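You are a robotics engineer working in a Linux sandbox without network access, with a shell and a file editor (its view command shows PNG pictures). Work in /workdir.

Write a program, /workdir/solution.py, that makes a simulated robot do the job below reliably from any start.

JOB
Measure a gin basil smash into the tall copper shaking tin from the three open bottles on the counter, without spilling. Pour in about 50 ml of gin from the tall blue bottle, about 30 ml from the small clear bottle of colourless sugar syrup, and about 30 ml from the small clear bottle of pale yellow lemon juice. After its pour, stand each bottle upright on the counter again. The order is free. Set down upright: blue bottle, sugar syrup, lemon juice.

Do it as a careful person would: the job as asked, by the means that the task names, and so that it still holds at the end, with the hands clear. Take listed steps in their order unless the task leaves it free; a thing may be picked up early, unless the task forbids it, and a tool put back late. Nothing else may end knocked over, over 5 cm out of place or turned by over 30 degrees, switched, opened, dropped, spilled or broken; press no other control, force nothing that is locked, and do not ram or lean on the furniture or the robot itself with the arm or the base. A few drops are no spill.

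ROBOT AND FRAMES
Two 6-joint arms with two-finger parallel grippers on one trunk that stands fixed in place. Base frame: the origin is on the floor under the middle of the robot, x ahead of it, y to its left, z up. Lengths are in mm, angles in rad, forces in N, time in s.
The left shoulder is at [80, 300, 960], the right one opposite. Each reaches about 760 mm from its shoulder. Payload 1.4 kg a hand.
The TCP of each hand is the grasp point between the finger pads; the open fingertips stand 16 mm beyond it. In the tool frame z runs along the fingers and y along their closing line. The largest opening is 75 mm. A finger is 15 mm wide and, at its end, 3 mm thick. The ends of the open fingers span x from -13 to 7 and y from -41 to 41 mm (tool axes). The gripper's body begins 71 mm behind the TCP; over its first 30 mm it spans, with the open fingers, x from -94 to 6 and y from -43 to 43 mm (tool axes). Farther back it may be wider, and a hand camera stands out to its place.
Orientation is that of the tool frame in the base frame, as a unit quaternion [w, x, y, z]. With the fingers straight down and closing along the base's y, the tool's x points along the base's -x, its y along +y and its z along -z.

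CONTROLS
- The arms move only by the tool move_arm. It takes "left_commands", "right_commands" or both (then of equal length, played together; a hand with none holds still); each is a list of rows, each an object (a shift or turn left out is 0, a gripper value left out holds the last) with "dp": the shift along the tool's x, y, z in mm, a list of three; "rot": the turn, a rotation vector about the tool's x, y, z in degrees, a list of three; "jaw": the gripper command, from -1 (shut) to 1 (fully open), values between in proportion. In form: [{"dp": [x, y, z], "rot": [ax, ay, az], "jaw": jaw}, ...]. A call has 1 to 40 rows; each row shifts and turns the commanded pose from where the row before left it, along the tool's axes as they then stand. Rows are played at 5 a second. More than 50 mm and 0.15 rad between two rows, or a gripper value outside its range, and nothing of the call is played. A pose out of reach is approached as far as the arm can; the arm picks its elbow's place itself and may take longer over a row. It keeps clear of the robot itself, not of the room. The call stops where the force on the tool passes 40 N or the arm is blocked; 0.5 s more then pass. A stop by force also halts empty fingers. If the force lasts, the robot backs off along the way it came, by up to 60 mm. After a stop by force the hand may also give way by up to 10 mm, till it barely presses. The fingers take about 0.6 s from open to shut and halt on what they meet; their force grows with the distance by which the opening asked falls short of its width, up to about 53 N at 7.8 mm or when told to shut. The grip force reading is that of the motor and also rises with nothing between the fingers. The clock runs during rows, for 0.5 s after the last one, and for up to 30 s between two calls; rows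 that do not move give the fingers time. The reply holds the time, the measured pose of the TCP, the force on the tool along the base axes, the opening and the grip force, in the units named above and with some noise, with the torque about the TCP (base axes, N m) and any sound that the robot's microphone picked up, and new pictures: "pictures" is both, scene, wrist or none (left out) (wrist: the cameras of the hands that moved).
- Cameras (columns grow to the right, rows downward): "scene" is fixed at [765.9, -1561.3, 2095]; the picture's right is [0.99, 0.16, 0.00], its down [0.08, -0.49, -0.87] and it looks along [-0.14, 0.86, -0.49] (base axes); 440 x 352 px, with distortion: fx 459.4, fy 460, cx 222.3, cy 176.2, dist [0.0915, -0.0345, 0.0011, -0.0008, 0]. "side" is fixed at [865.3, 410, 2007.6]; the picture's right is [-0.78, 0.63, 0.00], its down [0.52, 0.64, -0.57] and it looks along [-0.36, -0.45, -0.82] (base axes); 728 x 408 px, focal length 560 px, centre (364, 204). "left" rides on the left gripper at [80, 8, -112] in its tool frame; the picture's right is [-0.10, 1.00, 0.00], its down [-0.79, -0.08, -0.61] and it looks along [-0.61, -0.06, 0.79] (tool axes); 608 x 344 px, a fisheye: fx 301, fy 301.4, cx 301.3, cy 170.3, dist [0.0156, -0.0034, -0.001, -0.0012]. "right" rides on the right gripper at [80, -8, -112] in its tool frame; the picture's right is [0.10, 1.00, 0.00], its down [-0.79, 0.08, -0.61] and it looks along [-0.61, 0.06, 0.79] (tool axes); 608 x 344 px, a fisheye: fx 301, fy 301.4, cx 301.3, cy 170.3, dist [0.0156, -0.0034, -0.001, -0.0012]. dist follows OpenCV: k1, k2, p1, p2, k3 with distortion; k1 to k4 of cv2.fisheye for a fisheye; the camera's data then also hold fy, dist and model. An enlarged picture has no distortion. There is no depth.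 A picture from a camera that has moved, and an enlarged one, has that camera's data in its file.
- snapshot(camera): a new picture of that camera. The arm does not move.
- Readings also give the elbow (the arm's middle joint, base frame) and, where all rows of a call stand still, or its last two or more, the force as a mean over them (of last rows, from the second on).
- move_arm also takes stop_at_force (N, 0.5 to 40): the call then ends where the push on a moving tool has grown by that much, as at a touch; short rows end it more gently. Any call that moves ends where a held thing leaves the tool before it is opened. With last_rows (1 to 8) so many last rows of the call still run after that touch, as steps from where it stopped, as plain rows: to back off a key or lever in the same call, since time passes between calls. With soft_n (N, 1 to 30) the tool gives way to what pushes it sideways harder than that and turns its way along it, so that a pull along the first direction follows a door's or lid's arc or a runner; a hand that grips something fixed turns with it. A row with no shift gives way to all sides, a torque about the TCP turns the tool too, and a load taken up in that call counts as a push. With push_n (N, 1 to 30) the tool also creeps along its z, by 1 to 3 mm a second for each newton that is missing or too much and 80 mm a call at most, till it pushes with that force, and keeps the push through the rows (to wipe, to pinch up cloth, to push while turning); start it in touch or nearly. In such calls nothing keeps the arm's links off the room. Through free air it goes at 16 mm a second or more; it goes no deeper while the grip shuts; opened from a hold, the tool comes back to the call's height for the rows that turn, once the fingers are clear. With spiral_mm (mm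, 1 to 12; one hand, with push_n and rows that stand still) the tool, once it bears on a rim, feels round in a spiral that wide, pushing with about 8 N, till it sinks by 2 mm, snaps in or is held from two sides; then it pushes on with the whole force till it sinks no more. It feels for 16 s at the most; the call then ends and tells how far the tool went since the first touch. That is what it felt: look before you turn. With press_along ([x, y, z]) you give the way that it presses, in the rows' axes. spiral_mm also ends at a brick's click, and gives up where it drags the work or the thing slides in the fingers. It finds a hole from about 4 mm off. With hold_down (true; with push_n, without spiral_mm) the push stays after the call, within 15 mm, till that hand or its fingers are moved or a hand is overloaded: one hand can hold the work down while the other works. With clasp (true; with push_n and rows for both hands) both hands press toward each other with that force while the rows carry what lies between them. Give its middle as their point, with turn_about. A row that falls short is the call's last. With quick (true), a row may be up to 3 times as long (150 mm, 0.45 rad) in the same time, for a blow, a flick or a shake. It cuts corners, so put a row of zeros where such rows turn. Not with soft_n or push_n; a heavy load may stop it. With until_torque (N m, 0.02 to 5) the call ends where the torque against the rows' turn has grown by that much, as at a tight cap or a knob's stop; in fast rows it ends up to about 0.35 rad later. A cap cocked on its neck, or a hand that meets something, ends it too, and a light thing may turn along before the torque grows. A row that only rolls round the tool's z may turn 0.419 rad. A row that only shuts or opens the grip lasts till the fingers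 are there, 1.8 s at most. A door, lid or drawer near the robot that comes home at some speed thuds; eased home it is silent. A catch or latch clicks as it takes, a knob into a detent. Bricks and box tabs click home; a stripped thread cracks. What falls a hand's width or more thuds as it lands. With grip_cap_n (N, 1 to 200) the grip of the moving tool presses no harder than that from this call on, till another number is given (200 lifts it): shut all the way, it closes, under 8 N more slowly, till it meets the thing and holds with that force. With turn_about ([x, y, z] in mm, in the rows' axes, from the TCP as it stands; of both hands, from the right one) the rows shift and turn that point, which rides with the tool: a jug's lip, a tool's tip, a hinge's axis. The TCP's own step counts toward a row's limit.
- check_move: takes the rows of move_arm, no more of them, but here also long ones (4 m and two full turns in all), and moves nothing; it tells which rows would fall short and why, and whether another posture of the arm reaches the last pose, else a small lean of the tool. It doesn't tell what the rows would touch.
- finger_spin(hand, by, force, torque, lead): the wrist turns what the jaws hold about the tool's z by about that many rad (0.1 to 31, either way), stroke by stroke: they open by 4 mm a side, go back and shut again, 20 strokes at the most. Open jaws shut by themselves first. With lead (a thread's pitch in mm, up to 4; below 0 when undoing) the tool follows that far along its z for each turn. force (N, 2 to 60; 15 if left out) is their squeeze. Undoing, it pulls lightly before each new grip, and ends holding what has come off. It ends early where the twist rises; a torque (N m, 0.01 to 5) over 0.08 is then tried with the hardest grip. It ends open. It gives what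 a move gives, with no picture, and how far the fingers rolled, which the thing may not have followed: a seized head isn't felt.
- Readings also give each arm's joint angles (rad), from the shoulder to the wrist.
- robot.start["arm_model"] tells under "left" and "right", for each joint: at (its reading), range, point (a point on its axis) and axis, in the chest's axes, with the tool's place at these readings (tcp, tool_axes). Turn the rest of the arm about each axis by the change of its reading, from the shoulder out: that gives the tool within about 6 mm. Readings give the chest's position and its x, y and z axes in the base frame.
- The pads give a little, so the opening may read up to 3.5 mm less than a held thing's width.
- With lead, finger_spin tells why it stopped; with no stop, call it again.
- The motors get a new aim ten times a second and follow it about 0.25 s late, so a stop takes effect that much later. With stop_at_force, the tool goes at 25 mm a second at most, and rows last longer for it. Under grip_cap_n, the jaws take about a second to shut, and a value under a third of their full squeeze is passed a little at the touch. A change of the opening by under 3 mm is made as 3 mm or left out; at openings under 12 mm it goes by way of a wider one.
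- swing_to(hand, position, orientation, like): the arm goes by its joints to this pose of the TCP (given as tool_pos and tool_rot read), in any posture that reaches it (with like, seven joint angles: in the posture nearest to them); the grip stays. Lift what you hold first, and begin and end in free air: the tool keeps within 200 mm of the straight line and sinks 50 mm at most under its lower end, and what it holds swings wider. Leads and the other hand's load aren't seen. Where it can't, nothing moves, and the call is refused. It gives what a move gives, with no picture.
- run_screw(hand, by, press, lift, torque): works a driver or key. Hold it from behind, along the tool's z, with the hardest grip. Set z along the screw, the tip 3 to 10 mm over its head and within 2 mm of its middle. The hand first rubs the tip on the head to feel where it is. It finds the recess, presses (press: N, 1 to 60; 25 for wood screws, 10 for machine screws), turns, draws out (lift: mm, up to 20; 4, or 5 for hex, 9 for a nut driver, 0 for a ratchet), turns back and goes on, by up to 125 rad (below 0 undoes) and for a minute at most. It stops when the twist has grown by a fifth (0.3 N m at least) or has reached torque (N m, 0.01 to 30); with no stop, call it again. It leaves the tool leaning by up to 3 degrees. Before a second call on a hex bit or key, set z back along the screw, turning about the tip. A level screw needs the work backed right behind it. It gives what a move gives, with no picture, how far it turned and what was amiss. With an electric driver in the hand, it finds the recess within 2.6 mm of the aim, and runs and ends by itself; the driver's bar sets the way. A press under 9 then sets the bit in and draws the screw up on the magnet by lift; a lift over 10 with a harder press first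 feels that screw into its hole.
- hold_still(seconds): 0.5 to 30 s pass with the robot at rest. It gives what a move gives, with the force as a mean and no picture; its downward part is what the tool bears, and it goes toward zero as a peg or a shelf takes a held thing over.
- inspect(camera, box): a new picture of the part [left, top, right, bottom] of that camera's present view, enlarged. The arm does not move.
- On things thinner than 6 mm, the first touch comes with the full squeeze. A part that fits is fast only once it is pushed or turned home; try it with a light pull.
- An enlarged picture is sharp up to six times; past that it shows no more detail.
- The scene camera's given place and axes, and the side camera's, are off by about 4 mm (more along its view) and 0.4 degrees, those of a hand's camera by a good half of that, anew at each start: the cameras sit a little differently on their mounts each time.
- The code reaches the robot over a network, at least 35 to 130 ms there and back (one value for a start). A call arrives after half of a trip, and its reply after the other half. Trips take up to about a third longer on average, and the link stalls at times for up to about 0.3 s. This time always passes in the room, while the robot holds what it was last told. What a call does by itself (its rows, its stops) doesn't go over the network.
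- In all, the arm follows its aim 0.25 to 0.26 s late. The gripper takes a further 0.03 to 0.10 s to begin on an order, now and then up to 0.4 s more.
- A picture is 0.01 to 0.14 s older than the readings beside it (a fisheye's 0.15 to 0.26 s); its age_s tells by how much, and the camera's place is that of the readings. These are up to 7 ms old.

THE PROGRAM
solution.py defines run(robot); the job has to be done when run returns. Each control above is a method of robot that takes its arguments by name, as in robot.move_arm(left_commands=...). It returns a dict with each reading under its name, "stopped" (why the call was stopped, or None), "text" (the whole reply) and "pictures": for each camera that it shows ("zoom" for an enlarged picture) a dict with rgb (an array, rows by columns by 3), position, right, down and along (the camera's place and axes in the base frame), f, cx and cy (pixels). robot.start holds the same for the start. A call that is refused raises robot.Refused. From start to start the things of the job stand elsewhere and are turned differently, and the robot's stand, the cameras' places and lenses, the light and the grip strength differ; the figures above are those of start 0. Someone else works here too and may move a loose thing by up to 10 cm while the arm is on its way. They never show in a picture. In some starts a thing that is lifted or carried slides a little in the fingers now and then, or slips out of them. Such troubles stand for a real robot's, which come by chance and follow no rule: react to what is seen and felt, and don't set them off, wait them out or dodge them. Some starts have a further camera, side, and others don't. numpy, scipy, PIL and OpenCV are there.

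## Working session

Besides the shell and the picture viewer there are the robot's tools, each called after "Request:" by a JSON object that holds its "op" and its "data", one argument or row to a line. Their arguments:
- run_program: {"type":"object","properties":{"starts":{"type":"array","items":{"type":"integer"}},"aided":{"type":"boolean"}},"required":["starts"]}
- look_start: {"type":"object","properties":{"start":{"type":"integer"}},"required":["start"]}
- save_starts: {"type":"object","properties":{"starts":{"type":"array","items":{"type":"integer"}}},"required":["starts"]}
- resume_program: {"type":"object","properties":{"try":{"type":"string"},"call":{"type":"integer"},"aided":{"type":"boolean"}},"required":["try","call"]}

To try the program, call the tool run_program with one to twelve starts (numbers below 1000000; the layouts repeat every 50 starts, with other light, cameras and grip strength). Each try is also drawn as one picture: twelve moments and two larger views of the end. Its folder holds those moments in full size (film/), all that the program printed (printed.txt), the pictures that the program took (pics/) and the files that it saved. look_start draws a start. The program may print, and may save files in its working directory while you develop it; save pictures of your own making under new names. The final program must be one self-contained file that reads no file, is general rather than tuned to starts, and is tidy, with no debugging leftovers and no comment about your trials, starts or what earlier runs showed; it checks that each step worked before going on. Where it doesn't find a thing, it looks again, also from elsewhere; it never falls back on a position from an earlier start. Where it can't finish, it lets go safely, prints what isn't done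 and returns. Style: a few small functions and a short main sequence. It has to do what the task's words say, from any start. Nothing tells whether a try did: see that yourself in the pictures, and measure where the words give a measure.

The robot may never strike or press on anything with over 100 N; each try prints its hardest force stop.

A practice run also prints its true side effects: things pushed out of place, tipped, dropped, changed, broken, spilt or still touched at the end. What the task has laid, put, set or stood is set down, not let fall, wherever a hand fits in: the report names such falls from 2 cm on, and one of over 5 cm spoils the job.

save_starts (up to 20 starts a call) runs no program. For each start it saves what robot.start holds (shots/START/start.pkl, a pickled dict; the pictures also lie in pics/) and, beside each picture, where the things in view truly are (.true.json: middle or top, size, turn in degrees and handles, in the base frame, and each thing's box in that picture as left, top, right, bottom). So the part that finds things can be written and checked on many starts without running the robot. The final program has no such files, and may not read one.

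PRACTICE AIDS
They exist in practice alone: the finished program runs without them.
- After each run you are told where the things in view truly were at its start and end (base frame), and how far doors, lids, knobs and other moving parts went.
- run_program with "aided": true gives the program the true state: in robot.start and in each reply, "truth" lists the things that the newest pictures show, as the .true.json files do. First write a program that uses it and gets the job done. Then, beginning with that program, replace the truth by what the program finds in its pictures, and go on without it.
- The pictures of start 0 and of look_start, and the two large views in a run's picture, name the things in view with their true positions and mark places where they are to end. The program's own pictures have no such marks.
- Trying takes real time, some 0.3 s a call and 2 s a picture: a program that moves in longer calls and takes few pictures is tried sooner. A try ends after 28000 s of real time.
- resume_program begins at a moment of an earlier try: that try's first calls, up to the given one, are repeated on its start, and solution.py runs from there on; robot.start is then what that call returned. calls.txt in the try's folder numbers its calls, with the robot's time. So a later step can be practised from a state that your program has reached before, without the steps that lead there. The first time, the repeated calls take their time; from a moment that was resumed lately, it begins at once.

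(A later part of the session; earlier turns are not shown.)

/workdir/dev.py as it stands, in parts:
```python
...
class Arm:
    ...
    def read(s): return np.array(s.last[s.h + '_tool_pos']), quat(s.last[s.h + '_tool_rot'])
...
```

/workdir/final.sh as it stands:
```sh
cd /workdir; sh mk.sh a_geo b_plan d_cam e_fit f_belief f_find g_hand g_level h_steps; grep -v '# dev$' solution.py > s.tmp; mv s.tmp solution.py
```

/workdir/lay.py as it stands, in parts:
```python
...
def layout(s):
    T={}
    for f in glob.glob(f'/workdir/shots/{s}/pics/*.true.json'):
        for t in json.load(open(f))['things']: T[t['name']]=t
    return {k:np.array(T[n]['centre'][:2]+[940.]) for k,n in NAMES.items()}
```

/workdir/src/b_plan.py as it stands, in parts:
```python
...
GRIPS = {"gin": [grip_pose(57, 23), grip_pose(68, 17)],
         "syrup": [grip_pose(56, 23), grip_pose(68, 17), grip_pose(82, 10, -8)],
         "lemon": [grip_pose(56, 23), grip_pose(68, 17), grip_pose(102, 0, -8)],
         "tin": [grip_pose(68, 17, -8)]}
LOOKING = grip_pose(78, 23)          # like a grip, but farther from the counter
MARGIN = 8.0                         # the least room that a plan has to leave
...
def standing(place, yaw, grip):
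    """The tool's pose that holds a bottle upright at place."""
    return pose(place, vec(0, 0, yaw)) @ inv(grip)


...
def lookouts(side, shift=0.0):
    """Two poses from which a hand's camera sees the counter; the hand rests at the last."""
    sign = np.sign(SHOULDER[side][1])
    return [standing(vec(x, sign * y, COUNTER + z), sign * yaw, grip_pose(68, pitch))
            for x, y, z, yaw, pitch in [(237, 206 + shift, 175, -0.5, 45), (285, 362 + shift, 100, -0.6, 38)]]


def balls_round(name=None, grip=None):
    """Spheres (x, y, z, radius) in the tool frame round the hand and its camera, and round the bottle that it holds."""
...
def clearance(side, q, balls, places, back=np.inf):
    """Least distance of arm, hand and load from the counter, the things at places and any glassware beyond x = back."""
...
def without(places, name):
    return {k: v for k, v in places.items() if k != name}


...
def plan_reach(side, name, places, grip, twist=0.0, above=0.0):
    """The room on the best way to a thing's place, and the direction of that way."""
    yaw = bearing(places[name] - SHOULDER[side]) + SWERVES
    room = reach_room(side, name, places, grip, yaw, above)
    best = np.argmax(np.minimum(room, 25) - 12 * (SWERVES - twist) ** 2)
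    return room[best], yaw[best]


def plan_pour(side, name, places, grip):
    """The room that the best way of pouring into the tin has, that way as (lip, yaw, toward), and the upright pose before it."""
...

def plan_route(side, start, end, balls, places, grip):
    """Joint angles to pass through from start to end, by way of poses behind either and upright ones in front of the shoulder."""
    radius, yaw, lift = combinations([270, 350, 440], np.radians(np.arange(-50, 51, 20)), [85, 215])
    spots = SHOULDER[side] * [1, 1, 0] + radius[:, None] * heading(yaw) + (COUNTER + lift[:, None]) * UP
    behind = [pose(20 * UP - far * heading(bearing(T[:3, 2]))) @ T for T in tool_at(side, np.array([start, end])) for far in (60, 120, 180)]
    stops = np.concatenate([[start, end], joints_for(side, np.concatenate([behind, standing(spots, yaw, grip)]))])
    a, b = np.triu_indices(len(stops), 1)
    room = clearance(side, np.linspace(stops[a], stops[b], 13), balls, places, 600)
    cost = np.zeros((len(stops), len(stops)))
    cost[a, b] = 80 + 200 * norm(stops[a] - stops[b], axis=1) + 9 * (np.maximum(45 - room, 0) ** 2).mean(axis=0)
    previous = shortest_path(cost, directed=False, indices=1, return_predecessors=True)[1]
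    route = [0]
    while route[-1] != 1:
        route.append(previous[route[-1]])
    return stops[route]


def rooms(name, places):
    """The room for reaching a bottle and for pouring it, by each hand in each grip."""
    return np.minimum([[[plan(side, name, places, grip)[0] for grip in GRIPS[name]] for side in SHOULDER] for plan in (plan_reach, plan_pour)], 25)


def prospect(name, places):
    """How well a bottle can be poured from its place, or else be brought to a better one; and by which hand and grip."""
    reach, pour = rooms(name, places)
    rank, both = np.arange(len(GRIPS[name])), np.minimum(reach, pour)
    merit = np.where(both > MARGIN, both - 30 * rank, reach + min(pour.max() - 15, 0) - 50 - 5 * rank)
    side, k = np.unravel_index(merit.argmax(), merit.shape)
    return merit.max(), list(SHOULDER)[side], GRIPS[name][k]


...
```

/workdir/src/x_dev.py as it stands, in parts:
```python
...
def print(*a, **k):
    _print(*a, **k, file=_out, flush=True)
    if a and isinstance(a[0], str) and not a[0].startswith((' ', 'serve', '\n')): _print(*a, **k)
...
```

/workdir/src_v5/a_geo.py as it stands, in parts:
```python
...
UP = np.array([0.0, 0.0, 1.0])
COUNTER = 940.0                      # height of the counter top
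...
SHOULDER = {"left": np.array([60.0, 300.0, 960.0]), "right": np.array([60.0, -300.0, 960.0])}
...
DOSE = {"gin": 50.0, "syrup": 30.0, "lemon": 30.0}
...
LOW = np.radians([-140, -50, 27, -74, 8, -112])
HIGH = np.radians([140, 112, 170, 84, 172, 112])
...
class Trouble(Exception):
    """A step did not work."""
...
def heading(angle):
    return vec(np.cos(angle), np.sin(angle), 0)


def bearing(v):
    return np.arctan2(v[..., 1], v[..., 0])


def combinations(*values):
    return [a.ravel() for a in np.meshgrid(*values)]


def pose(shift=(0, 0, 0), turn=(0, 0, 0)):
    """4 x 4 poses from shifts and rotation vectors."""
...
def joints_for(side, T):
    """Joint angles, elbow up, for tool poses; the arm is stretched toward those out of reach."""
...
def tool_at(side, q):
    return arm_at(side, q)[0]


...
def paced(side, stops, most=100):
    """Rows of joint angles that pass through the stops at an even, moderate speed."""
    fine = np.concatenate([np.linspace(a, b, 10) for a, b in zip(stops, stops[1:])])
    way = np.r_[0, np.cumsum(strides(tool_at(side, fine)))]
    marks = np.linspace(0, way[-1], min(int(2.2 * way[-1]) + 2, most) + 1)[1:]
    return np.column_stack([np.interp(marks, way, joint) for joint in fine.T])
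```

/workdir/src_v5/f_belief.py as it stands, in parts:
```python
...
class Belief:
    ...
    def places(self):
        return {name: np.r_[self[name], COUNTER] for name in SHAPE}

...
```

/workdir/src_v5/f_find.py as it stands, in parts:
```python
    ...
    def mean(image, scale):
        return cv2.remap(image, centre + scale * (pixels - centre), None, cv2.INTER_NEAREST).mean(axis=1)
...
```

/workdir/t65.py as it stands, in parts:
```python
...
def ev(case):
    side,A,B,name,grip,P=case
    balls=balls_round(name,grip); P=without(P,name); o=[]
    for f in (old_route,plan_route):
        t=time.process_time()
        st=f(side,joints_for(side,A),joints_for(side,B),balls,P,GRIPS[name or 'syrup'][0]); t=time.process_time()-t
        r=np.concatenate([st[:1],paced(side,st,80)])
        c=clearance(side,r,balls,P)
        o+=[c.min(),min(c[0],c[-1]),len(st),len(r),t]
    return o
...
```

```bash
cd /workdir; python - <<'EOF'
p='/workdir/src/b_plan.py'; s=open(p).read()
old=s[s.index('def plan_route'):s.index('def rooms')]
new='''def plan_route(side, start, end, balls, places, grip):
    """Joint angles to pass through from start to end, by way of poses behind either and upright ones in front of the shoulder."""
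    radius, yaw, lift = combinations([270, 350, 440], np.radians(np.arange(-50, 51, 20)), [85, 215])
    spots = SHOULDER[side] * [1, 1, 0] + radius[:, None] * heading(yaw) + (COUNTER + lift[:, None]) * UP
    ends = np.clip([start, end], LOW + 1e-3, HIGH - 1e-3)
    behind = [pose(20 * UP - far * heading(bearing(T[:3, 2]))) @ T for T in tool_at(side, ends) for far in (60, 120, 180)]
    stops = np.concatenate([ends, joints_for(side, np.concatenate([behind, standing(spots, yaw, grip)]))])
    a, b = np.triu_indices(len(stops), 1)
    room = clearance(side, np.linspace(stops[a], stops[b], 13), balls, places, 600)
    cost = np.zeros((len(stops), len(stops)))
    cost[a, b] = 80 + 200 * norm(stops[a] - stops[b], axis=1) + 9 * (np.maximum(45 - room, 0) ** 2).mean(axis=0)
    previous = shortest_path(cost, directed=False, indices=1, return_predecessors=True)[1]
    route = [0]
    while route[-1] != 1:
        route.append(previous[route[-1]])
    room = clearance(side, paced(side, stops[route]), balls, places)
    if room.min() < min(room[0] - 8, room[-1] - 8, 0):
        raise Trouble("there is no way round the things")
    return np.array([start, *stops[route[1:-1]], end])


'''
open(p,'w').write(s.replace(old,new))
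s=open('t65.py').read()
s=s.replace("""        st=f(side,joints_for(side,A),joints_for(side,B),balls,P,GRIPS[name or 'syrup'][0]); t=time.process_time()-t
        r=np.concatenate([st[:1],paced(side,st,80)])""","""        try: st=f(side,joints_for(side,A),joints_for(side,B),balls,P,GRIPS[name or 'syrup'][0]); t=time.process_time()-t
        except Trouble: o+=[-200,50,0,0,0]; continue
        st=np.clip(st,LOW+1e-3,HIGH-1e-3)
        r=np.concatenate([st[:1],paced(side,st,80)])""")
open('t65.py','w').write(s)
EOF
time python t65.py t60_old.pkl; cat lay.py
```

```text
88 ('carry', 'lemon', 'right') [-34.8  30.4   4.   41.    0.   30.4  30.4   4.   40.    0.1]
mean [50.8 52.1  2.3 16.8  0.1 51.1 52.1  2.3 16.8  0.1]
max rows 55.0 55.0
[25.2 30.5 34.8 38.4 44.1 51.1] [-59.8   0.2   5.5   9.8  13.4  19.1]
[29.8 31.8 35.2 39.  44.1 51.1] [ 0.1  4.8  6.8 10.2 14.  19.1]
import json, glob, numpy as np
NAMES={'gin':'gin bottle','syrup':'sugar syrup bottle','lemon':'lemon juice bottle','tin':'copper tin'}
def layout(s):
    T={}
    for f in glob.glob(f'/workdir/shots/{s}/pics/*.true.json'):
        for t in json.load(open(f))['things']: T[t['name']]=t
    return {k:np.array(T[n]['centre'][:2]+[940.]) for k,n in NAMES.items()}
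real	0m46.238s
user	1m24.433s
sys	0m5.928s
```

```bash
cd /workdir; python - <<'EOF'
p='/workdir/src/b_plan.py'; s=open(p).read()
old='''    side, k = np.unravel_index(merit.argmax(), merit.shape)
    return merit.max(), list(SHOULDER)[side], GRIPS[name][k]
'''
new='''    far = norm(places[name] - list(SHOULDER.values()), axis=1, keepdims=True)
    side, k = np.unravel_index((merit - 0.02 * far).argmax(), merit.shape)
    return merit[side, k], list(SHOULDER)[side], GRIPS[name][k]
'''
assert old in s
open(p,'w').write(s.replace(old,new))
EOF
cat > t67.py <<'EOF'
# stress: perturbed layouts, routes for every bottle
from t65 import *
from lay import *
def one(s):
    rng=np.random.default_rng(s); P0=layout(s%40); out=[]
    while True:
        P={k:v+np.r_[rng.normal(0,[35,45] if k!='tin' else [12,25]),0] for k,v in P0.items()}
        if min(norm(P[a]-P[b]) for a in P for b in P if a<b)>95: break
    for n in DOSE:
        m,side,grip=prospect(n,P); r,yaw=plan_reach(side,n,P,grip)
        if r<MARGIN: out.append((s,n,'noreach',None)); continue
        T=pose(55*UP-20*heading(yaw))@standing(P[n],yaw,grip); F=standing(P[n]-125*heading(yaw),yaw,LOOKING)
        cs=[('face',(side,lookouts(side)[-1],F,None,None,P))]
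        if m>-25:
            ready=plan_pour(side,n,P,grip)[2]
            cs+=[('carry',(side,T,ready,n,grip,P)),('put',(side,ready,pose(45*UP)@standing(P[n],yaw,grip),n,grip,P))]
        for tag,c in cs: out.append((s,n,tag,ev(c)))
    return out
if __name__=='__main__':
    with Pool(2) as p: R=sum(p.map(one,range(240),4),[])
    print('noreach',sum(r[3] is None for r in R),len(R))
    for s,n,tag,o in R:
        if o and min(o[0]-min(o[1],12),o[5]-min(o[6],12))<-3: print(s,n,tag,np.round(o,1))
EOF
time python t67.py
```

```text
noreach 10 2062
32 syrup put [ 7.5 39.9  3.  39.   0.1 39.9 39.9  4.  37.   0.2]
40 syrup carry [ 1.5 31.9  3.  35.   0.1 31.9 31.9  4.  33.   0.1]
40 syrup put [-4.3 26.2  3.  35.   0.1 26.2 26.2  4.  35.   0.2]
143 syrup put [ 0.9 29.5  3.  37.   0.1 20.2 29.5  3.  30.   0.1]
218 syrup put [21.3 21.3  3.  31.   0.   6.7 21.3  3.  32.   0.1]
225 lemon put [ 1.  37.4  3.  38.   0.  27.8 37.4  3.  31.   0.1]
real	6m41.639s
user	12m20.772s
sys	0m42.186s
```

```bash
cd /workdir; cat src/d_cam.py src/e_fit.py src/f_belief.py
```

```text
# ---------------------------------------------------------------- seeing

def view_of(picture):
    """A picture's camera pose: x to the picture's right, y down, z along the view."""
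    T = pose(picture["position"])
    T[:3, :3] = np.column_stack([picture["right"], picture["down"], picture["along"]])
    return T


def project(picture, points):
    """Pixels of points in the frame that the picture's camera is given in."""
    p = (points - picture["position"]) @ view_of(picture)[:3, :3]
    off = np.maximum(np.hypot(p[..., 0], p[..., 1]), 1e-6)
    r = np.arctan2(off, p[..., 2]) if picture.get("model") == "fisheye" else off / np.maximum(p[..., 2], 1)
    k1, k2 = picture.get("dist", [0, 0])[:2]
    r = r * np.polyval([k2, k1, 1], np.minimum(r, 1.2) ** 2)
    return p[..., :2] * (picture["f"] * r / off)[..., None] + [picture["cx"], picture["cy"]]


def carried(picture, T):
    """The picture with its camera moved by T."""
    T = T @ view_of(picture)
    return dict(picture, right=T[:3, 0], down=T[:3, 1], along=T[:3, 2], position=T[:3, 3])


def box_in(picture, points):
    """The part of a picture that holds the points."""
    pixels, size = project(picture, points), picture["rgb"].shape[1::-1]
    low, high = np.clip(pixels.min(axis=0), 0, size).astype(int), np.clip(pixels.max(axis=0), 0, size).astype(int)
    if min(high - low) < 10:
        raise Trouble("the place is out of the camera's view")
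    return low.tolist() + high.tolist()


def box_round(T, radius, low, high):
    return carry(T, vec(*combinations([-radius, radius], [-radius, radius], [low, (low + high) / 2, high])))


def circle(radius, height, angles):
    return vec(radius * np.cos(angles), radius * np.sin(angles), height)


def arc(ring, eye, middle, count, width=1.0):
    """Points and directions along a ring (radius, height), round an angle from the side that faces each eye (n x 3)."""
    angles = bearing(eye)[:, None] + middle + np.linspace(-width, width, count)
    return np.array([circle(*ring, angles), heading(angles + np.pi / 2)])


def flanks(shape, eye, heights):
    """Points and directions on the two sides of a round shape's outline, as each eye (n x 3) sees it."""
    h = np.tile(heights, 2)
    r, slope = np.interp(h, *shape.T[::-1]), (np.interp(h + 2, *shape.T[::-1]) - np.interp(h - 2, *shape.T[::-1])) / 4
    grazing = np.arccos(np.clip((r + slope * (eye[:, 2:] - h)) / norm(eye[:, :2], axis=1)[:, None], -1, 1))
    angles = bearing(eye)[:, None] + np.repeat([1, -1], len(heights)) * grazing
    return np.array([circle(r, h, angles), circle(slope, 1, angles)])


def outline(name, eye):
    """The edges of a whole thing."""
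    shape = SHAPE[name]
    return np.concatenate([flanks(shape, eye, np.linspace(8, shape[-1, 1] - 4, 20)), arc(shape[0], eye, 0, 8),
                           arc(shape[-1], eye, np.pi * (eye[:, 2:] > shape[-1, 1]), 6, 0.7), arc(BORE.get(name, shape[-1]), eye, 0, 8)], axis=2)


def close_outline(name, eye, wet=np.linspace(10, 48, 16)):
    """The edges of a thing's lower part, from close by: its base and sides, and any liquid's floor and its sides at the heights wet."""
    shape, floor = SHAPE[name], BORE.get(name, SHAPE[name][1])
    return np.concatenate([arc(shape[0], eye, 0, 32, 1.2), flanks(shape, eye, np.r_[2, 2.5, 3, np.linspace(8, 120, 24)]), arc(floor, eye, 0, 32, 1.2),
                           flanks(shape - [shape[1, 0] - floor[0], 0], eye, wet)], axis=2)


def edge_maps(picture, length):
    """How clearly each pixel lies on a straight edge of that length, for each of 16 directions."""
    image = np.log(picture["rgb"].astype(np.float32) + 25) @ np.float32([[0.33, 0.5, 0.25], [0.33, -0.5, 0.25], [0.33, 0, -0.5]])
    image = cv2.GaussianBlur(image, (0, 0), 0.5 + length / 14)
    gx, gy = cv2.Sobel(image, -1, 1, 0), cv2.Sobel(image, -1, 0, 1)
    power = cv2.transform(gx ** 2 + gy ** 2, np.ones((1, 3)))
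    scale = np.sqrt(cv2.GaussianBlur(power, (0, 0), 1.5) + 2 * np.median(power) + 1e-4)[..., None]
    gx, gy = gx / scale, gy / scale
    u, v = np.meshgrid(*[np.arange(-int(2 * length), int(2 * length) + 1)] * 2)
    maps = []
    for a in np.arange(16) * np.pi / 16:
        c, s = float(np.cos(a)), float(np.sin(a))
        kernel = np.exp(-((u * c + v * s) / length) ** 2 / 2 - (v * c - u * s) ** 2)
        maps.append(np.sqrt(cv2.transform(cv2.filter2D(gy * c - gx * s, -1, kernel / kernel.sum()) ** 2, np.ones((1, 3)))))
    return np.array(maps)


def widen(maps, reach):
    """The maps with each edge spread over reach pixels, less what any direction would score there."""
    disc = cv2.getStructuringElement(cv2.MORPH_ELLIPSE, (2 * int(reach) + 1,) * 2)
    maps = np.array([cv2.dilate(m, disc) for m in maps])
    maps -= np.sort(maps[::2], axis=0)[3:5].mean(axis=0)
    maps[:, [0, -1]] = maps[:, :, [0, -1]] = 0
    return maps


def trace(picture, name, T, edges=outline):
    """The column, row and direction in a picture of points on the edges of a thing at the poses T."""
    points, directions = edges(name, carry(inv(T), np.array([picture["position"]]))[:, 0])
    pixels = project(picture, carry(T, points))
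    return np.dstack([pixels, bearing(project(picture, carry(T, points + directions)) - pixels)])


def edge_values(maps, marks):
    u, v, turn = np.moveaxis(np.rint(marks * np.float32([1, 1, len(maps) / np.pi])).astype(np.int32), -1, 0)
    return maps[turn % len(maps), np.clip(v, 0, maps.shape[1] - 1), np.clip(u, 0, maps.shape[2] - 1)]


def fit(maps, zoom, draw, size):
    """Search for the errors x, in standard deviations, at which the edges that draw(x) gives fit the maps best.
    Gives x, how well they fit, and the weight (inverse covariance) of what the picture says about x."""
    def linear(x, basis):
        marks = draw(x + 0.01 * np.r_[np.zeros((1, size)), basis])
        slopes = marks[1:] - marks[0]
        slopes[..., 2] = np.sin(slopes[..., 2])
        return np.float32(marks[0]), np.float32(100 * slopes), 100 * dot(slopes, heading(marks[0, :, 2] + np.pi / 2)) / zoom
    across = linear(np.zeros(size), np.eye(size))[2]
    powers, basis = np.linalg.eigh(across @ across.T / across.shape[1])
    basis, rng = basis.T[powers > 0.002], np.random.default_rng(0)
    tries = np.r_[np.zeros((1, len(basis))), rng.normal(0, 1.2, (20000, len(basis)))]
    for reach in (2.5, 1.6, 1.0, 0.7, 0.45, 0.3, 0.15, 0.07, 0.03):
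        marks, slopes, across = linear(tries[0] @ basis, basis)
        values = edge_values(widen(maps, reach * zoom), marks + np.tensordot(np.float32(tries - tries[0]), slopes, 1))
        unlikely = 0.003 * dot(tries, tries) + 0.05 * np.maximum(norm(tries, axis=1) - np.sqrt(len(basis)) - 1.5, 0) ** 2
        order = np.argsort(unlikely - values.mean(axis=1))[:int(20 + 100 * reach)]
        spread = inv(across @ across.T / across.shape[1] / (0.4 * reach + 0.03) ** 2 + 3 * np.eye(len(basis)))
        tries = np.r_[tries[order], tries[rng.choice(order, 3000)] + rng.multivariate_normal(np.zeros(len(basis)), spread, 3000)]
    shown = basis.T @ across * np.clip(values[order[0]] / 0.4, 0, 1) / (0.2 + 0.2 / zoom)
    return tries[0] @ basis, values[order[0]].mean(), shown @ shown.T / shown.shape[1]


def nudge(T, x, shift, turn):
    """The motions that shift along and turn about the axes of T, by x times these mm and degrees."""
    return T @ pose(x[..., :3] * shift, np.radians(x[..., 3:6] * turn)) @ inv(T)


def zoom_at(picture, place):
    """Pixels to the mm at a place."""
    return picture["f"] / norm(place + 80 * UP - picture["position"])


# ---------------------------------------------------------------- knowing where things are

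def reading_errors():
    """The covariance of an arm's joint errors: some degrees each, but they all but cancel at fingertips that point down."""
    T, points, axes = arm_at("left", np.radians([0, 5, 87, 88, 90, 0]))
    levers = np.cross(axes, T[:3, 3] - points)
    return inv(np.diag(np.radians([2.5, 4.0, 4.0, 4.0, 2.2, 2.5]) ** -2) + levers @ levers.T / 4.0 ** 2)


class Belief:
    """A Kalman filter over the errors of the arms' joint readings and the places of the things."""

    PARTS = {"left": np.arange(6), "right": np.arange(6, 12), **{name: np.arange(2) + 12 + 2 * k for k, name in enumerate(SHAPE)}}

    def __init__(self):
        self.mean = np.zeros(20)
        self.spread = block_diag(reading_errors(), reading_errors(), np.zeros((8, 8)))
        self.home = None                 # where the tin belongs, if it has to be moved

    def __getitem__(self, part):
        return self.mean[self.PARTS[part]]

    def places(self):
        return {name: np.r_[self[name], COUNTER] for name in SHAPE}

    def set_places(self, places, doubt, shared=0.0):
        """Start afresh with these things; each place is off by about doubt, and all together by shared."""
        part = np.concatenate([self.PARTS[name] for name in places])
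        self.mean[part] = np.concatenate([place[:2] for place in places.values()])
        self.spread[part] = self.spread[:, part] = 0
        self.spread[np.ix_(part, part)] = doubt ** 2 * np.eye(len(part)) + shared ** 2 * np.tile(np.eye(2), (len(places),) * 2)

    def placed(self, picture):
        """A hand's picture, given in its tool frame, in the base frame."""
        return carried(picture, tool_at(picture["side"], picture["angles"] + self[picture["side"]]))

    def sight(self, picture, names, least, edges=outline):
        """Learn from a hand's picture of standing things; tells whether they were seen."""
        powers, axes = np.linalg.eigh(self.spread)
        root = axes * np.sqrt(np.maximum(powers, 0))
        def draw(x):
            states = self.mean + x[:, 6:] @ root.T
            tool = tool_at(picture["side"], picture["angles"] + states[:, self.PARTS[picture["side"]]]) @ nudge(view_of(picture), x, 2.5, 0.3)
            return np.hstack([trace(picture, name, inv(tool) @ pose(vec(*states[:, self.PARTS[name]].T, COUNTER)), edges) for name in names])
        zoom = zoom_at(self.placed(picture), self.places()[names[0]])
        x, score, weight = fit(edge_maps(picture, np.clip(3.5 * zoom, 3, 9)), zoom, draw, 26)
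        self.last = score, norm(x)  # dev
        print('   sight', picture['side'], names, '%.2f |x| %.1f' % self.last)  # dev
        if score > least:
            left = inv(np.eye(26) + weight)
            self.mean, self.spread = self.mean + root @ (left @ weight @ x)[6:], root @ left[6:, 6:] @ root.T
        return score > least
```

```bash
cd /workdir; cat src/f_find.py src/g_level.py src/x_dev.py
```

```text
# ---------------------------------------------------------------- finding the things

GRID = vec(*combinations(np.arange(330, 860, 4), np.arange(-420, 420, 4)), COUNTER)       # where the things may stand
ZONE = vec(*combinations([360, 830], [-400, 400], [COUNTER, COUNTER + 240]))
TINTED = {"gin": (0, 281), "tin": (30, 175), "lemon": (0, 55)}      # the heights between which a thing has its colour


def tints(picture):
    """How much each pixel has the colour of the gin bottle, of copper and of lemon juice."""
    colour = cv2.GaussianBlur(np.log(picture["rgb"].astype(np.float32) + 10), (0, 0), 1)
    red, yellow = [c - np.median(c) for c in np.moveaxis(-np.diff(colour, axis=2), 2, 0)]
    tint = {"gin": -red, "tin": red - np.abs(yellow - 0.6 * red) / 2, "lemon": np.minimum(yellow - 1.5 * np.abs(red), 1.2 - yellow)}
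    return {name: np.clip(t / 0.3 - 0.2, 0, 1) for name, t in tint.items()}


def tint_score(picture, name, pixels):
    """How well the thing's colour fills these outlines, and no more; where gin or tin hide it, half counts."""
    tint, heights = tints(picture), outline(name, np.array([[1000, 0, 1000]]))[0, 0, :, 2]
    pixels = pixels[:, (heights >= TINTED[name][0]) & (heights <= TINTED[name][1])].astype(np.float32)
    centre = pixels.mean(axis=1, keepdims=True)
    def mean(image, scale):
        return cv2.remap(image, centre + scale * (pixels - centre), None, cv2.INTER_NEAREST).mean(axis=1)
    filled = np.maximum(tint[name], np.maximum(tint["gin"], tint["tin"]) / 2)
    return (mean(filled, 0.45) + mean(filled, 0.85)) / 2 - mean(tint[name], 1.3)


def covered(picture, places):
    """The pixels that the things at places fill."""
    mask = np.zeros(picture["rgb"].shape[:2], np.uint8)
    for name, place in places.items():
        rings = [circle(r + 5, h, np.linspace(0, 6, 22)) + place for r, h in SHAPE[name]]
        for pair in zip(rings, rings[1:]):
            cv2.fillConvexPoly(mask, cv2.convexHull(project(picture, np.concatenate(pair)).astype(np.int32)), 1)
    return mask > 0


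def evidence(picture, name, known, grid=GRID):
    """For each place of the grid, how well a picture shows the thing there, apart from the known things."""
    marks = trace(picture, name, pose(grid))
    score = edge_values(np.where(covered(picture, known), 0.15, widen(edge_maps(picture, 3), 1)), marks).mean(axis=1)
    return score + (tint_score(picture, name, marks[..., :2]) * (0.5 if name == "lemon" else 0.8) if name in TINTED else 0)


def overview(robot, camera):
    return robot.inspect(camera=camera, box=box_in(robot.start["pictures"][camera], ZONE))["pictures"]["zoom"]


def best_place(name, scores, least):
    """The place of the grid that scores highest, if it stands out."""
    best = scores.argmax()
    print('  find', name, round(float(scores[best]), 2), round(float(scores[norm(GRID - GRID[best], axis=1) > 40].max()), 2))  # dev
    if scores[best] < least or scores[norm(GRID - GRID[best], axis=1) > 40].max() > 0.96 * scores[best]:
        raise Trouble(f"the {name} was not found")
    return GRID[best]


def aligned(picture, known, shift, turn):
    """The picture with its camera moved so that it shows the known things at their places."""
    def motion(x):
        return nudge(view_of(picture), x, shift, turn)
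    def draw(x):
        return np.hstack([trace(picture, name, inv(motion(x)) @ pose(place)) for name, place in known.items()])
    x, score, _ = fit(edge_maps(picture, 3), zoom_at(picture, known["tin"]), draw, 6)
    print('   aligned %.2f' % score, x)  # dev
    return dict(carried(picture, motion(x)), score=score)


def locate(fixed, carried_views):
    """Find gin and tin by their colour in the scene camera, align the other views by them, and find the clear bottles in all."""
    known = {name: best_place(name, evidence(fixed[0], name, {}), 0.7) for name in ("gin", "tin")}
    views = [aligned(view, known, 7, 0.6) for view in fixed] + [aligned(view, known, 12, 2.5) for view in carried_views]
    for name in ("lemon", "syrup"):
        scores = [np.float32(evidence(view, name, known)).reshape(len(set(GRID[:, 1])), -1) for view in views if view["score"] > 0.2]
        total = np.mean([cv2.dilate(s, cv2.getStructuringElement(cv2.MORPH_ELLIPSE, (5, 5))) + 0.1 * s for s in scores], axis=0).ravel()
        known[name] = best_place(name, total * np.all([norm(GRID - place, axis=1) > 60 for place in known.values()], axis=0), 0.2)
    return known


def survey(robot, hands, belief, shift):
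    """Look at the counter with all cameras, to learn the things' places and the arms' errors; gives the tin's place in the scene camera."""
    pictures = []
    for hand in hands.values():
        hand.set_jaw(-1)
        for T in lookouts(hand.side, shift):
            hand.follow(paced(hand.side, [hand.aim + belief[hand.side], joints_for(hand.side, T)]))
            pictures.append(hand.look())
        hand.set_jaw(1)
    fixed = [overview(robot, camera) for camera in ("scene", "side") if camera in robot.start["pictures"]]
    keep('survey', fixed, pictures=pictures)  # dev
    places = locate(fixed, map(belief.placed, pictures))
    belief.set_places(places, 4, 12)
    if {picture["side"] for picture in pictures if belief.sight(picture, list(places), 0.18)} != set(hands):
        raise Trouble("a hand's camera did not see the things")
    print('  errors', {k: (v - true_places().get(k, v))[:2] for k, v in belief.places().items()}, np.degrees(belief.mean[:12]))  # dev
    return places["tin"]


def watch_tin(robot, place):
    """Make sure that the tin is still where the scene camera saw it."""
    grid = GRID[norm(GRID - place, axis=1) < 125]
    scores = evidence(overview(robot, "scene"), "tin", {}, grid)
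    print('   tin %.2f %.2f' % (scores.max(), scores[norm(grid - place, axis=1) < 7].max()))  # dev
    if scores.max() > max(scores[norm(grid - place, axis=1) < 7].max() + 0.2, 0.85):
        raise Trouble("the tin has been moved")


# ---------------------------------------------------------------- reading a held bottle

LEVELS = np.arange(-4, 115, 0.2)


def wall(picture, radius, heights, up=UP):
    """The log colours on rings round a bottle's near side, square to up; the picture is given in the bottle's frame."""
    ring = circle(radius, 0, bearing(picture["position"]) + np.linspace(-1.2, 1.2, 72))
    points = ring + (heights[:, None, None] - (ring @ up / up[2])[:, None]) * UP
    return cv2.remap(np.log(picture["rgb"].astype(np.float32) + 25), project(picture, points).astype(np.float32), None, cv2.INTER_LINEAR,
                     borderMode=cv2.BORDER_REPLICATE)


def level_scores(picture, name, up=UP):
    """How clearly a picture shows an edge of the liquid at each level."""
    step = np.gradient(cv2.GaussianBlur(wall(picture, BORE[name][0], LEVELS, up), (0, 0), 0.7, sigmaY=2), axis=0)
    if name == "lemon":
        step = step @ np.float32([[0.2, 1.5], [0.2, 1.5], [0.2, -3]])
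    along = norm(cv2.blur(step, (15, 1)), axis=2)
    return ((along / np.sqrt(cv2.blur((step ** 2).sum(axis=2), (15, 21)) + 2e-5)) ** 3).mean(axis=1)


def slid(grip):
    """The height on a bottle at which the fingers hold it."""
    return inv(grip)[2, 3]


def foot_shows(views, name):
    """Whether the floor of the liquid is where it should be, and has not been taken for the foot.
    The gin's may be faint if the blue begins at the foot."""
    blues = np.array([wall(view, SHAPE[name][0, 0], np.array([-2, -1.2, 1.2, 2])) @ [-1, 0, 1] for view in views])
    blue = np.median(blues[:, 2:] - blues[:, :2], axis=(1, 2)).max()
    scores = np.array([level_scores(view, name) for view in views])
    foot, floor = (scores[:, np.abs(LEVELS - height) < 1.3].max(axis=1).mean() for height in (0, BORE[name][1]))
    print('    foot %.2f %.1f %.1f' % (blue, foot, floor), end='')  # dev
    return floor > {"gin": 0.55 if blue > 0.25 else 1.45, "syrup": max(0.4 * foot, 0.45), "lemon": 1.5}[name]


def fit_held(pictures, name, grip, level=51):
    """The held bottle's frame in the tool frame, and whether its foot shows; if that has slid out of view, its sides tell how far."""
    def posed(x):
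        return nudge(grip @ pose(slid(grip) * UP), x, [3, 2, 4], [0.7, 3.5, 0]) @ grip
    def edges(name, eye):
        return close_outline(name, eye, np.linspace(10, level - 3, 32))
    def sides(name, eye):
        return flanks(SHAPE[name], eye, np.arange(1, SHAPE[name][-1, 1], 2))
    maps, slides = np.mean([edge_maps(picture, 8) for picture in pictures], axis=0), np.arange(0, 90, 2)
    x, _, weight = fit(maps, pictures[0]["f"] / 125, lambda x: trace(pictures[0], name, posed(x), edges), 6)
    lower = posed(inv(np.eye(6) + weight) @ weight @ x) @ pose(vec(0, 0, -slides))
    scores = edge_values(widen(maps, 2), trace(pictures[0], name, lower, sides)).sum(axis=1) - 0.05 * slides
    print('    gain %.1f at %d' % (scores.max() - scores[0], slides[scores.argmax()]), end='')  # dev
    if scores.max() > scores[0] + 7:
        return lower[scores.argmax()], False
    seen = foot_shows([carried(picture, inv(lower[0])) for picture in pictures], name)
    return lower[0 if seen else 5], seen


def look_at_held(hand, wait):
    return hand.look(box_round(GRIPS[hand.held][0], 34, -20, 130), wait)


def gauge(hand, upright):
    """The ml in the held bottle and whether its level shows plainly; None if it has slid too far to tell."""
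    name, pictures, ups, level = hand.held, [], [], 51
    truths = []  # dev
    for T in gauging(upright):
        hand.swing(T)
        pictures.append(look_at_held(hand, 2))
        ups.append(hand.measured()[2, :3])
        truths.append(dict(TRUE.get(name, {}), tool=hand.measured()))  # dev
    before = hand.grip  # dev
    for _ in range(2):       # the level first found makes for a better fit
        hand.grip, seen = fit_held(pictures, name, hand.grip, level)
        if not seen:
            print('\n  unseen', inv(hand.grip)[:3, 3])  # dev
            LOG.append(dict(tag='unseen', name=name, side=hand.side, pictures=pictures, ups=ups, grip=hand.grip, before=before, t=hand.reply['t'], truths=truths))  # dev
            return None
        views = [(carried(picture, inv(hand.grip)), up @ hand.grip[:3, :3]) for picture, up in zip(pictures, ups)]
        scores = np.max([sum(level_scores(view, name, up + [0, lean, 0]) for view, up in views)
                         for lean in np.linspace(-0.06, 0.06, 7)], axis=0) * (LEVELS > 16)
        level = LEVELS[scores.argmax()]
    LOG.append(dict(tag='level', name=name, side=hand.side, pictures=pictures, ups=ups, grip=hand.grip, before=before, level=level, t=hand.reply['t'], truths=truths))  # dev
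    print('\n  level %.1f score %.2f/%.2f seen %d' % (level, scores.max() / 2, scores[np.abs(LEVELS - level) > 3].max() / 2, seen), inv(hand.grip)[:3, 3], np.degrees(turn_of(inv(GRIPS[name][0]) @ hand.grip)), [round(float(SHAPE[name][-1, 1] / 2 - (inv(t['tool'] @ hand.grip) @ (t['centre'] + [1]))[2]), 1) for t in truths if 'centre' in t])  # dev
    return np.pi * BORE[name][0] ** 2 * (level - BORE[name][1]) / 1000, scores.max() > 1.7 * scores[np.abs(LEVELS - level) > 3].max()


def measure(hand, upright):
    """The ml in the held bottle, once two gaugings in a row agree; 0 if its level is hidden, and None if they tell nothing."""
    readings = [gauge(hand, upright)]
    while readings[-1] and len(readings) < 4:
        readings.append(gauge(hand, upright))
        if readings[-1]:
            volumes, plain = zip(*readings[-2:])
            if np.ptp(volumes) < 3 or not any(plain):
                return np.mean(volumes) * any(plain)


import pickle, time
np.set_printoptions(precision=1, suppress=True, linewidth=200)
NAMES={'gin':'gin bottle','syrup':'sugar syrup bottle','lemon':'lemon juice bottle','tin':'copper tin'}
TRUE = {}
LOG = []
def note(r):
    if r.get('t', 0) > 3000: raise SystemError('dev time cap')
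    if r.get('stopped'): print('   note', r.get('t'), r['stopped'])
    extra = [l for l in r['text'].split('\n') if any(w in l for w in ('sound', 'thud', 'heard', 'short'))]
    if extra: print('   note', r.get('t'), extra)
    for t in r.get('truth', []):
        for k, n in NAMES.items():
            if t['name'] == n:
                TRUE[k] = t
def true_places():
    return {k: np.array(t['centre'][:2] + [940.0]) for k, t in TRUE.items()}
def keep(tag, picture, **more):
    if picture is not None:
        LOG.append(dict(tag=tag, pic=picture, true=dict(TRUE), **more))
def dump():
    pickle.dump(LOG, open('log.pkl', 'wb'))
_out = open('dev.txt', 'w')
_print = print
def print(*a, **k):
    _print(*a, **k, file=_out, flush=True)
    if a and isinstance(a[0], str) and not a[0].startswith((' ', 'serve', '\n')): _print(*a, **k)
FAKE = False
def fake(belief, name, dose, yaw):
    if FAKE and dose.grips == 1:
        rng = np.random.default_rng(int(belief[name][0] * 100))
        shift = rng.uniform(30, 100) * heading(yaw + rng.uniform(1.2, 2 * np.pi - 1.2))
        print('FAKE', name, shift[:2])
        belief.mean[belief.PARTS[name]] += shift[:2]
```

```bash
cd /workdir; cat > t68.py <<'EOF'
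from t67 import *
np.set_printoptions(linewidth=220,precision=0,suppress=True)
s=218; rng=np.random.default_rng(s); P0=layout(s%40)
while True:
    P={k:v+np.r_[rng.normal(0,[35,45] if k!='tin' else [12,25]),0] for k,v in P0.items()}
    if min(norm(P[a]-P[b]) for a in P for b in P if a<b)>95: break
print(P); n='syrup'
m,side,grip=prospect(n,P); r,yaw=plan_reach(side,n,P,grip); print(m,side,r,yaw)
ready=plan_pour(side,n,P,grip)[2]; B=pose(45*UP)@standing(P[n],yaw,grip)
balls=balls_round(n,grip); Q=without(P,n)
for f in (old_route,plan_route):
    st=f(side,joints_for(side,ready),joints_for(side,B),balls,Q,GRIPS[n][0]); print((tool_at(side,st)@grip)[:,:3,3])
    r=paced(side,st,80); print(clearance(side,r,balls,Q,600)); print(clearance(side,r,balls,Q))
EOF
python t68.py
```

```text
{'gin': array([516.,  28., 940.]), 'syrup': array([695., -72., 940.]), 'lemon': array([571., 187., 940.]), 'tin': array([641.,  19., 940.])}
14.254793011047468 right 14.254793011047468 0.7810990025252016
[[ 465. -188. 1152.]
 [ 326. -253. 1155.]
 [ 690.  -73.  983.]]
[ 167.  187.  205.  224.  231.  229.  225.  231.  236.  228.  210.  193.  175.  158.  140.  121.  103.   85.   67.   50.   34.   20.    6.   -9.  -11.  -11.  -11.  -11. -100.]
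[ 183.  198.  214.  231.  231.  229.  225.  231.  236.  239.  223.  207.  192.  178.  166.  155.  146.  138.  122.  105.   89.   75.   64.   50.   40.   33.   28.   24. -100.]
[[ 465. -188. 1152.]
 [ 294. -165. 1155.]
 [ 690.  -73.  983.]]
[ 166.  168.  172.  180.  191.  204.  220.  226.  228.  209.  190.  171.  152.  134.  117.  100.   85.   72.   62.   55.   53.   54.   35.   16.    2.  -11.  -11.  -11.  -11.  -11. -100.]
[ 167.  168.  172.  180.  191.  204.  220.  226.  228.  209.  190.  171.  152.  134.  117.  100.   85.   72.   62.   55.   53.   54.   38.   26.   18.   13.    7.    6.    9.   15. -100.]
```

```bash
cd /workdir; python - <<'EOF'
p='/workdir/src/a_geo.py'; s=open(p).read()
doc='''"""Measure gin, sugar syrup and lemon juice into the copper tin.

The cameras find the things. A hand grips a bottle low on its body, where its camera sees the liquid, and tips it over
the tin in short portions. The level is read after each portion, till the dose is out; then the bottle is stood down.
Lengths are in mm, angles in rad, volumes in ml.
"""
'''
if not s.startswith('"""'): open(p,'w').write(doc+s)
EOF
sh final.sh; cat > unused.py <<'EOF'
import ast,collections,builtins
src=open('/workdir/solution.py').read(); t=ast.parse(src)
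loads=collections.Counter(n.id for n in ast.walk(t) if isinstance(n,ast.Name) and isinstance(n.ctx,ast.Load))
attrs=collections.Counter(n.attr for n in ast.walk(t) if isinstance(n,ast.Attribute) and isinstance(n.ctx,ast.Load))
stores=set(n.id for n in ast.walk(t) if isinstance(n,ast.Name) and isinstance(n.ctx,ast.Store))|set(n.arg for n in ast.walk(t) if isinstance(n,ast.arg))
defs=set(n.name for n in ast.walk(t) if isinstance(n,(ast.FunctionDef,ast.ClassDef)))
imps=set((a.asname or a.name) for n in ast.walk(t) if isinstance(n,(ast.Import,ast.ImportFrom)) for a in n.names)
exc=set(n.name for n in ast.walk(t) if isinstance(n,ast.ExceptHandler) and n.name)
print('unused defs',[d for d in defs|imps if not loads[d] and not attrs[d] and not d.startswith('__')])
print('unused names',[s for s in stores if not loads[s]])
print('undefined',[l for l in loads if l not in stores|defs|imps|exc and not hasattr(builtins,l)])
print('unused attrs',{n.attr for n in ast.walk(t) if isinstance(n,ast.Attribute) and isinstance(n.ctx,ast.Store) and not attrs[n.attr]})
for f in ast.walk(t):
    if isinstance(f,ast.FunctionDef):
        L={n.id for n in ast.walk(f) if isinstance(n,ast.Name) and isinstance(n.ctx,ast.Load)}
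        S={n.id for n in ast.walk(f) if isinstance(n,ast.Name) and isinstance(n.ctx,ast.Store)}|{a.arg for a in f.args.args}
        if S-L-{'_','self'}: print(f.name,S-L)
print(len(src.split('\n')),'lines; longest',max(map(len,src.split('\n'))))
EOF
python unused.py; grep -n "print\|dev\|truth" solution.py; cp solution.py final_v6.py; rm -rf src_v6; cp -r src src_v6; sh dev.sh
```

```text
unused defs ['run']
unused names ['PARTS', '_']
undefined []
unused attrs set()
1105 lines; longest 150
451:    """Search for the errors x, in standard deviations, at which the edges that draw(x) gives fit the maps best.
1096:            print("Trouble:", trouble)
1102:        print(f"{dose.name}: {DOSE[dose.name] - dose.missing():.0f} of {DOSE[dose.name]:.0f} ml poured", "" if dose.done() else "- not done")
1104:        print("The tin may not be back in its place.")
```

Request:
{"op": "run_program", "data": {
  "starts": [88,108,109,110],
  "aided": true
}}

```text
start 88: the program ran to its end; ended at 1741 s after 860 calls; force stops 0; side effects: none; picture: runs/055_start88/film.png
truly, at the start (base frame, mm): gin bottle middle [409.0, -74.0, 1080.0], turned -111.0 degrees; copper tin middle [655.0, -52.0, 1028.0], turned -72.0 degrees; mixing counter top [740.0, -600.0, 940.0], turned -90.0 degrees; sugar syrup bottle middle [502.0, -306.0, 1038.0], turned -76.0 degrees; lemon juice bottle middle [554.0, 130.0, 1038.0], turned -121.0 degrees; lemon juicer middle [740.0, 280.0, 973.0], turned -90.0 degrees
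truly, at the end (base frame, mm): gin bottle middle [441.0, -14.0, 1080.0], turned -123.0 degrees; copper tin middle [655.0, -52.0, 1028.0], turned -72.0 degrees; mixing counter top [740.0, -600.0, 940.0], turned -90.0 degrees; sugar syrup bottle middle [549.0, -309.0, 1038.0], turned -115.0 degrees; lemon juice bottle middle [442.0, -164.0, 1038.0], turned -138.0 degrees
truly, parts that move: top counter drawer slides from 0 (shut) to 400 (open) mm: 0 at the start, 0 to 0 on the way, 0 at the end
Trouble: stopped (right hand): the held thing left the tool; the commanded pose is now the measured one
Trouble: stopped (right hand): the held thing left the tool; the commanded pose is now the measured one
gin: 49 of 50 ml poured 
syrup: 0 of 30 ml poured - not done
lemon: 28 of 30 ml poured

start 108: the program ran to its end; ended at 766 s after 341 calls; force stops 0; side effects: none; picture: runs/055_start108/film.png
truly, at the start (base frame, mm): gin bottle middle [481.0, -104.0, 1080.0], turned 103.0 degrees; copper tin middle [694.0, 23.0, 1028.0], turned -127.0 degrees; mixing counter top [740.0, -500.0, 940.0], turned -90.0 degrees; sugar syrup bottle middle [672.0, -153.0, 1038.0], turned 5.0 degrees; lemon juice bottle middle [572.0, 129.0, 1038.0], turned -31.0 degrees; lemon juicer middle [740.0, 380.0, 973.0], turned -90.0 degrees
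truly, at the end (base frame, mm): gin bottle middle [447.0, -19.0, 1080.0], turned 103.0 degrees; copper tin middle [694.0, 23.0, 1028.0], turned -127.0 degrees; mixing counter top [740.0, -500.0, 940.0], turned -90.0 degrees; sugar syrup bottle middle [672.0, -147.0, 1038.0], turned -8.0 degrees; lemon juice bottle middle [570.0, 127.0, 1038.0], turned -38.0 degrees; double rocks glass middle [700.0, -410.0, 1014.0], turned -90.0 degrees
gin: 47 of 50 ml poured 
syrup: 30 of 30 ml poured 
lemon: 29 of 30 ml poured

start 109: the program ran to its end; ended at 869 s after 383 calls; force stops 0; side effects: none; picture: runs/055_start109/film.png
truly, at the start (base frame, mm): gin bottle middle [455.0, 76.0, 1080.0], turned 119.0 degrees; copper tin middle [687.0, 64.0, 1028.0], turned 98.0 degrees; mixing counter top [740.0, -400.0, 940.0], turned -90.0 degrees; sugar syrup bottle middle [529.0, -129.0, 1038.0], turned 26.0 degrees; lemon juice bottle middle [623.0, 249.0, 1038.0], turned 124.0 degrees; spring strainer middle [500.0, -752.0, 950.0], turned -90.0 degrees
truly, at the end (base frame, mm): gin bottle middle [442.0, 293.0, 1080.0], turned 139.0 degrees; copper tin middle [687.0, 64.0, 1028.0], turned 98.0 degrees; mixing counter top [740.0, -400.0, 940.0], turned -90.0 degrees; sugar syrup bottle middle [521.0, -172.0, 1038.0], turned 22.0 degrees; lemon juice bottle middle [514.0, 61.0, 1038.0], turned 17.0 degrees; double rocks glass middle [700.0, -310.0, 1014.0], turned -90.0 degrees
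truly, parts that move: top counter drawer slides from 0 (shut) to 400 (open) mm: 0 at the start, 0 to 0 on the way, 0 at the end
gin: 51 of 50 ml poured 
syrup: 30 of 30 ml poured 
lemon: 28 of 30 ml poured

start 110: the program ran to its end; ended at 884 s after 370 calls; force stops 0; side effects: none; picture: runs/055_start110/film.png
truly, at the start (base frame, mm): gin bottle middle [557.0, -58.0, 1080.0], turned -60.0 degrees; copper tin middle [568.0, 61.0, 1028.0], turned -8.0 degrees; mixing counter top [690.0, -450.0, 940.0], turned -90.0 degrees; sugar syrup bottle middle [594.0, -167.0, 1038.0], turned -88.0 degrees; lemon juice bottle middle [627.0, 199.0, 1038.0], turned 44.0 degrees; spring strainer middle [450.0, -802.0, 950.0], turned -90.0 degrees; lemon juicer middle [690.0, 430.0, 973.0], turned -90.0 degrees; double rocks glass middle [650.0, -360.0, 1014.0], turned -90.0 degrees; drip grate top [668.0, -435.0, 962.0], turned -90.0 degrees; shaker tin middle [675.0, -525.0, 1050.0], turned -90.0 degrees
truly, at the end (base frame, mm): gin bottle middle [554.0, -56.0, 1080.0], turned -52.0 degrees; copper tin middle [568.0, 61.0, 1028.0], turned -8.0 degrees; mixing counter top [690.0, -450.0, 940.0], turned -90.0 degrees; sugar syrup bottle middle [510.0, -156.0, 1038.0], turned -144.0 degrees; lemon juice bottle middle [519.0, 300.0, 1038.0], turned -13.0 degrees; double rocks glass middle [650.0, -360.0, 1014.0], turned -90.0 degrees; drip grate top [668.0, -435.0, 962.0], turned -90.0 degrees; shaker tin middle [675.0, -525.0, 1050.0], turned -90.0 degrees; small shaker tin middle [675.0, -525.0, 1183.0], turned -90.0 degrees; lemon juicer middle [690.0, 430.0, 973.0], turned -90.0 degrees
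gin: 49 of 50 ml poured 
syrup: 30 of 30 ml poured 
lemon: 29 of 30 ml poured
```

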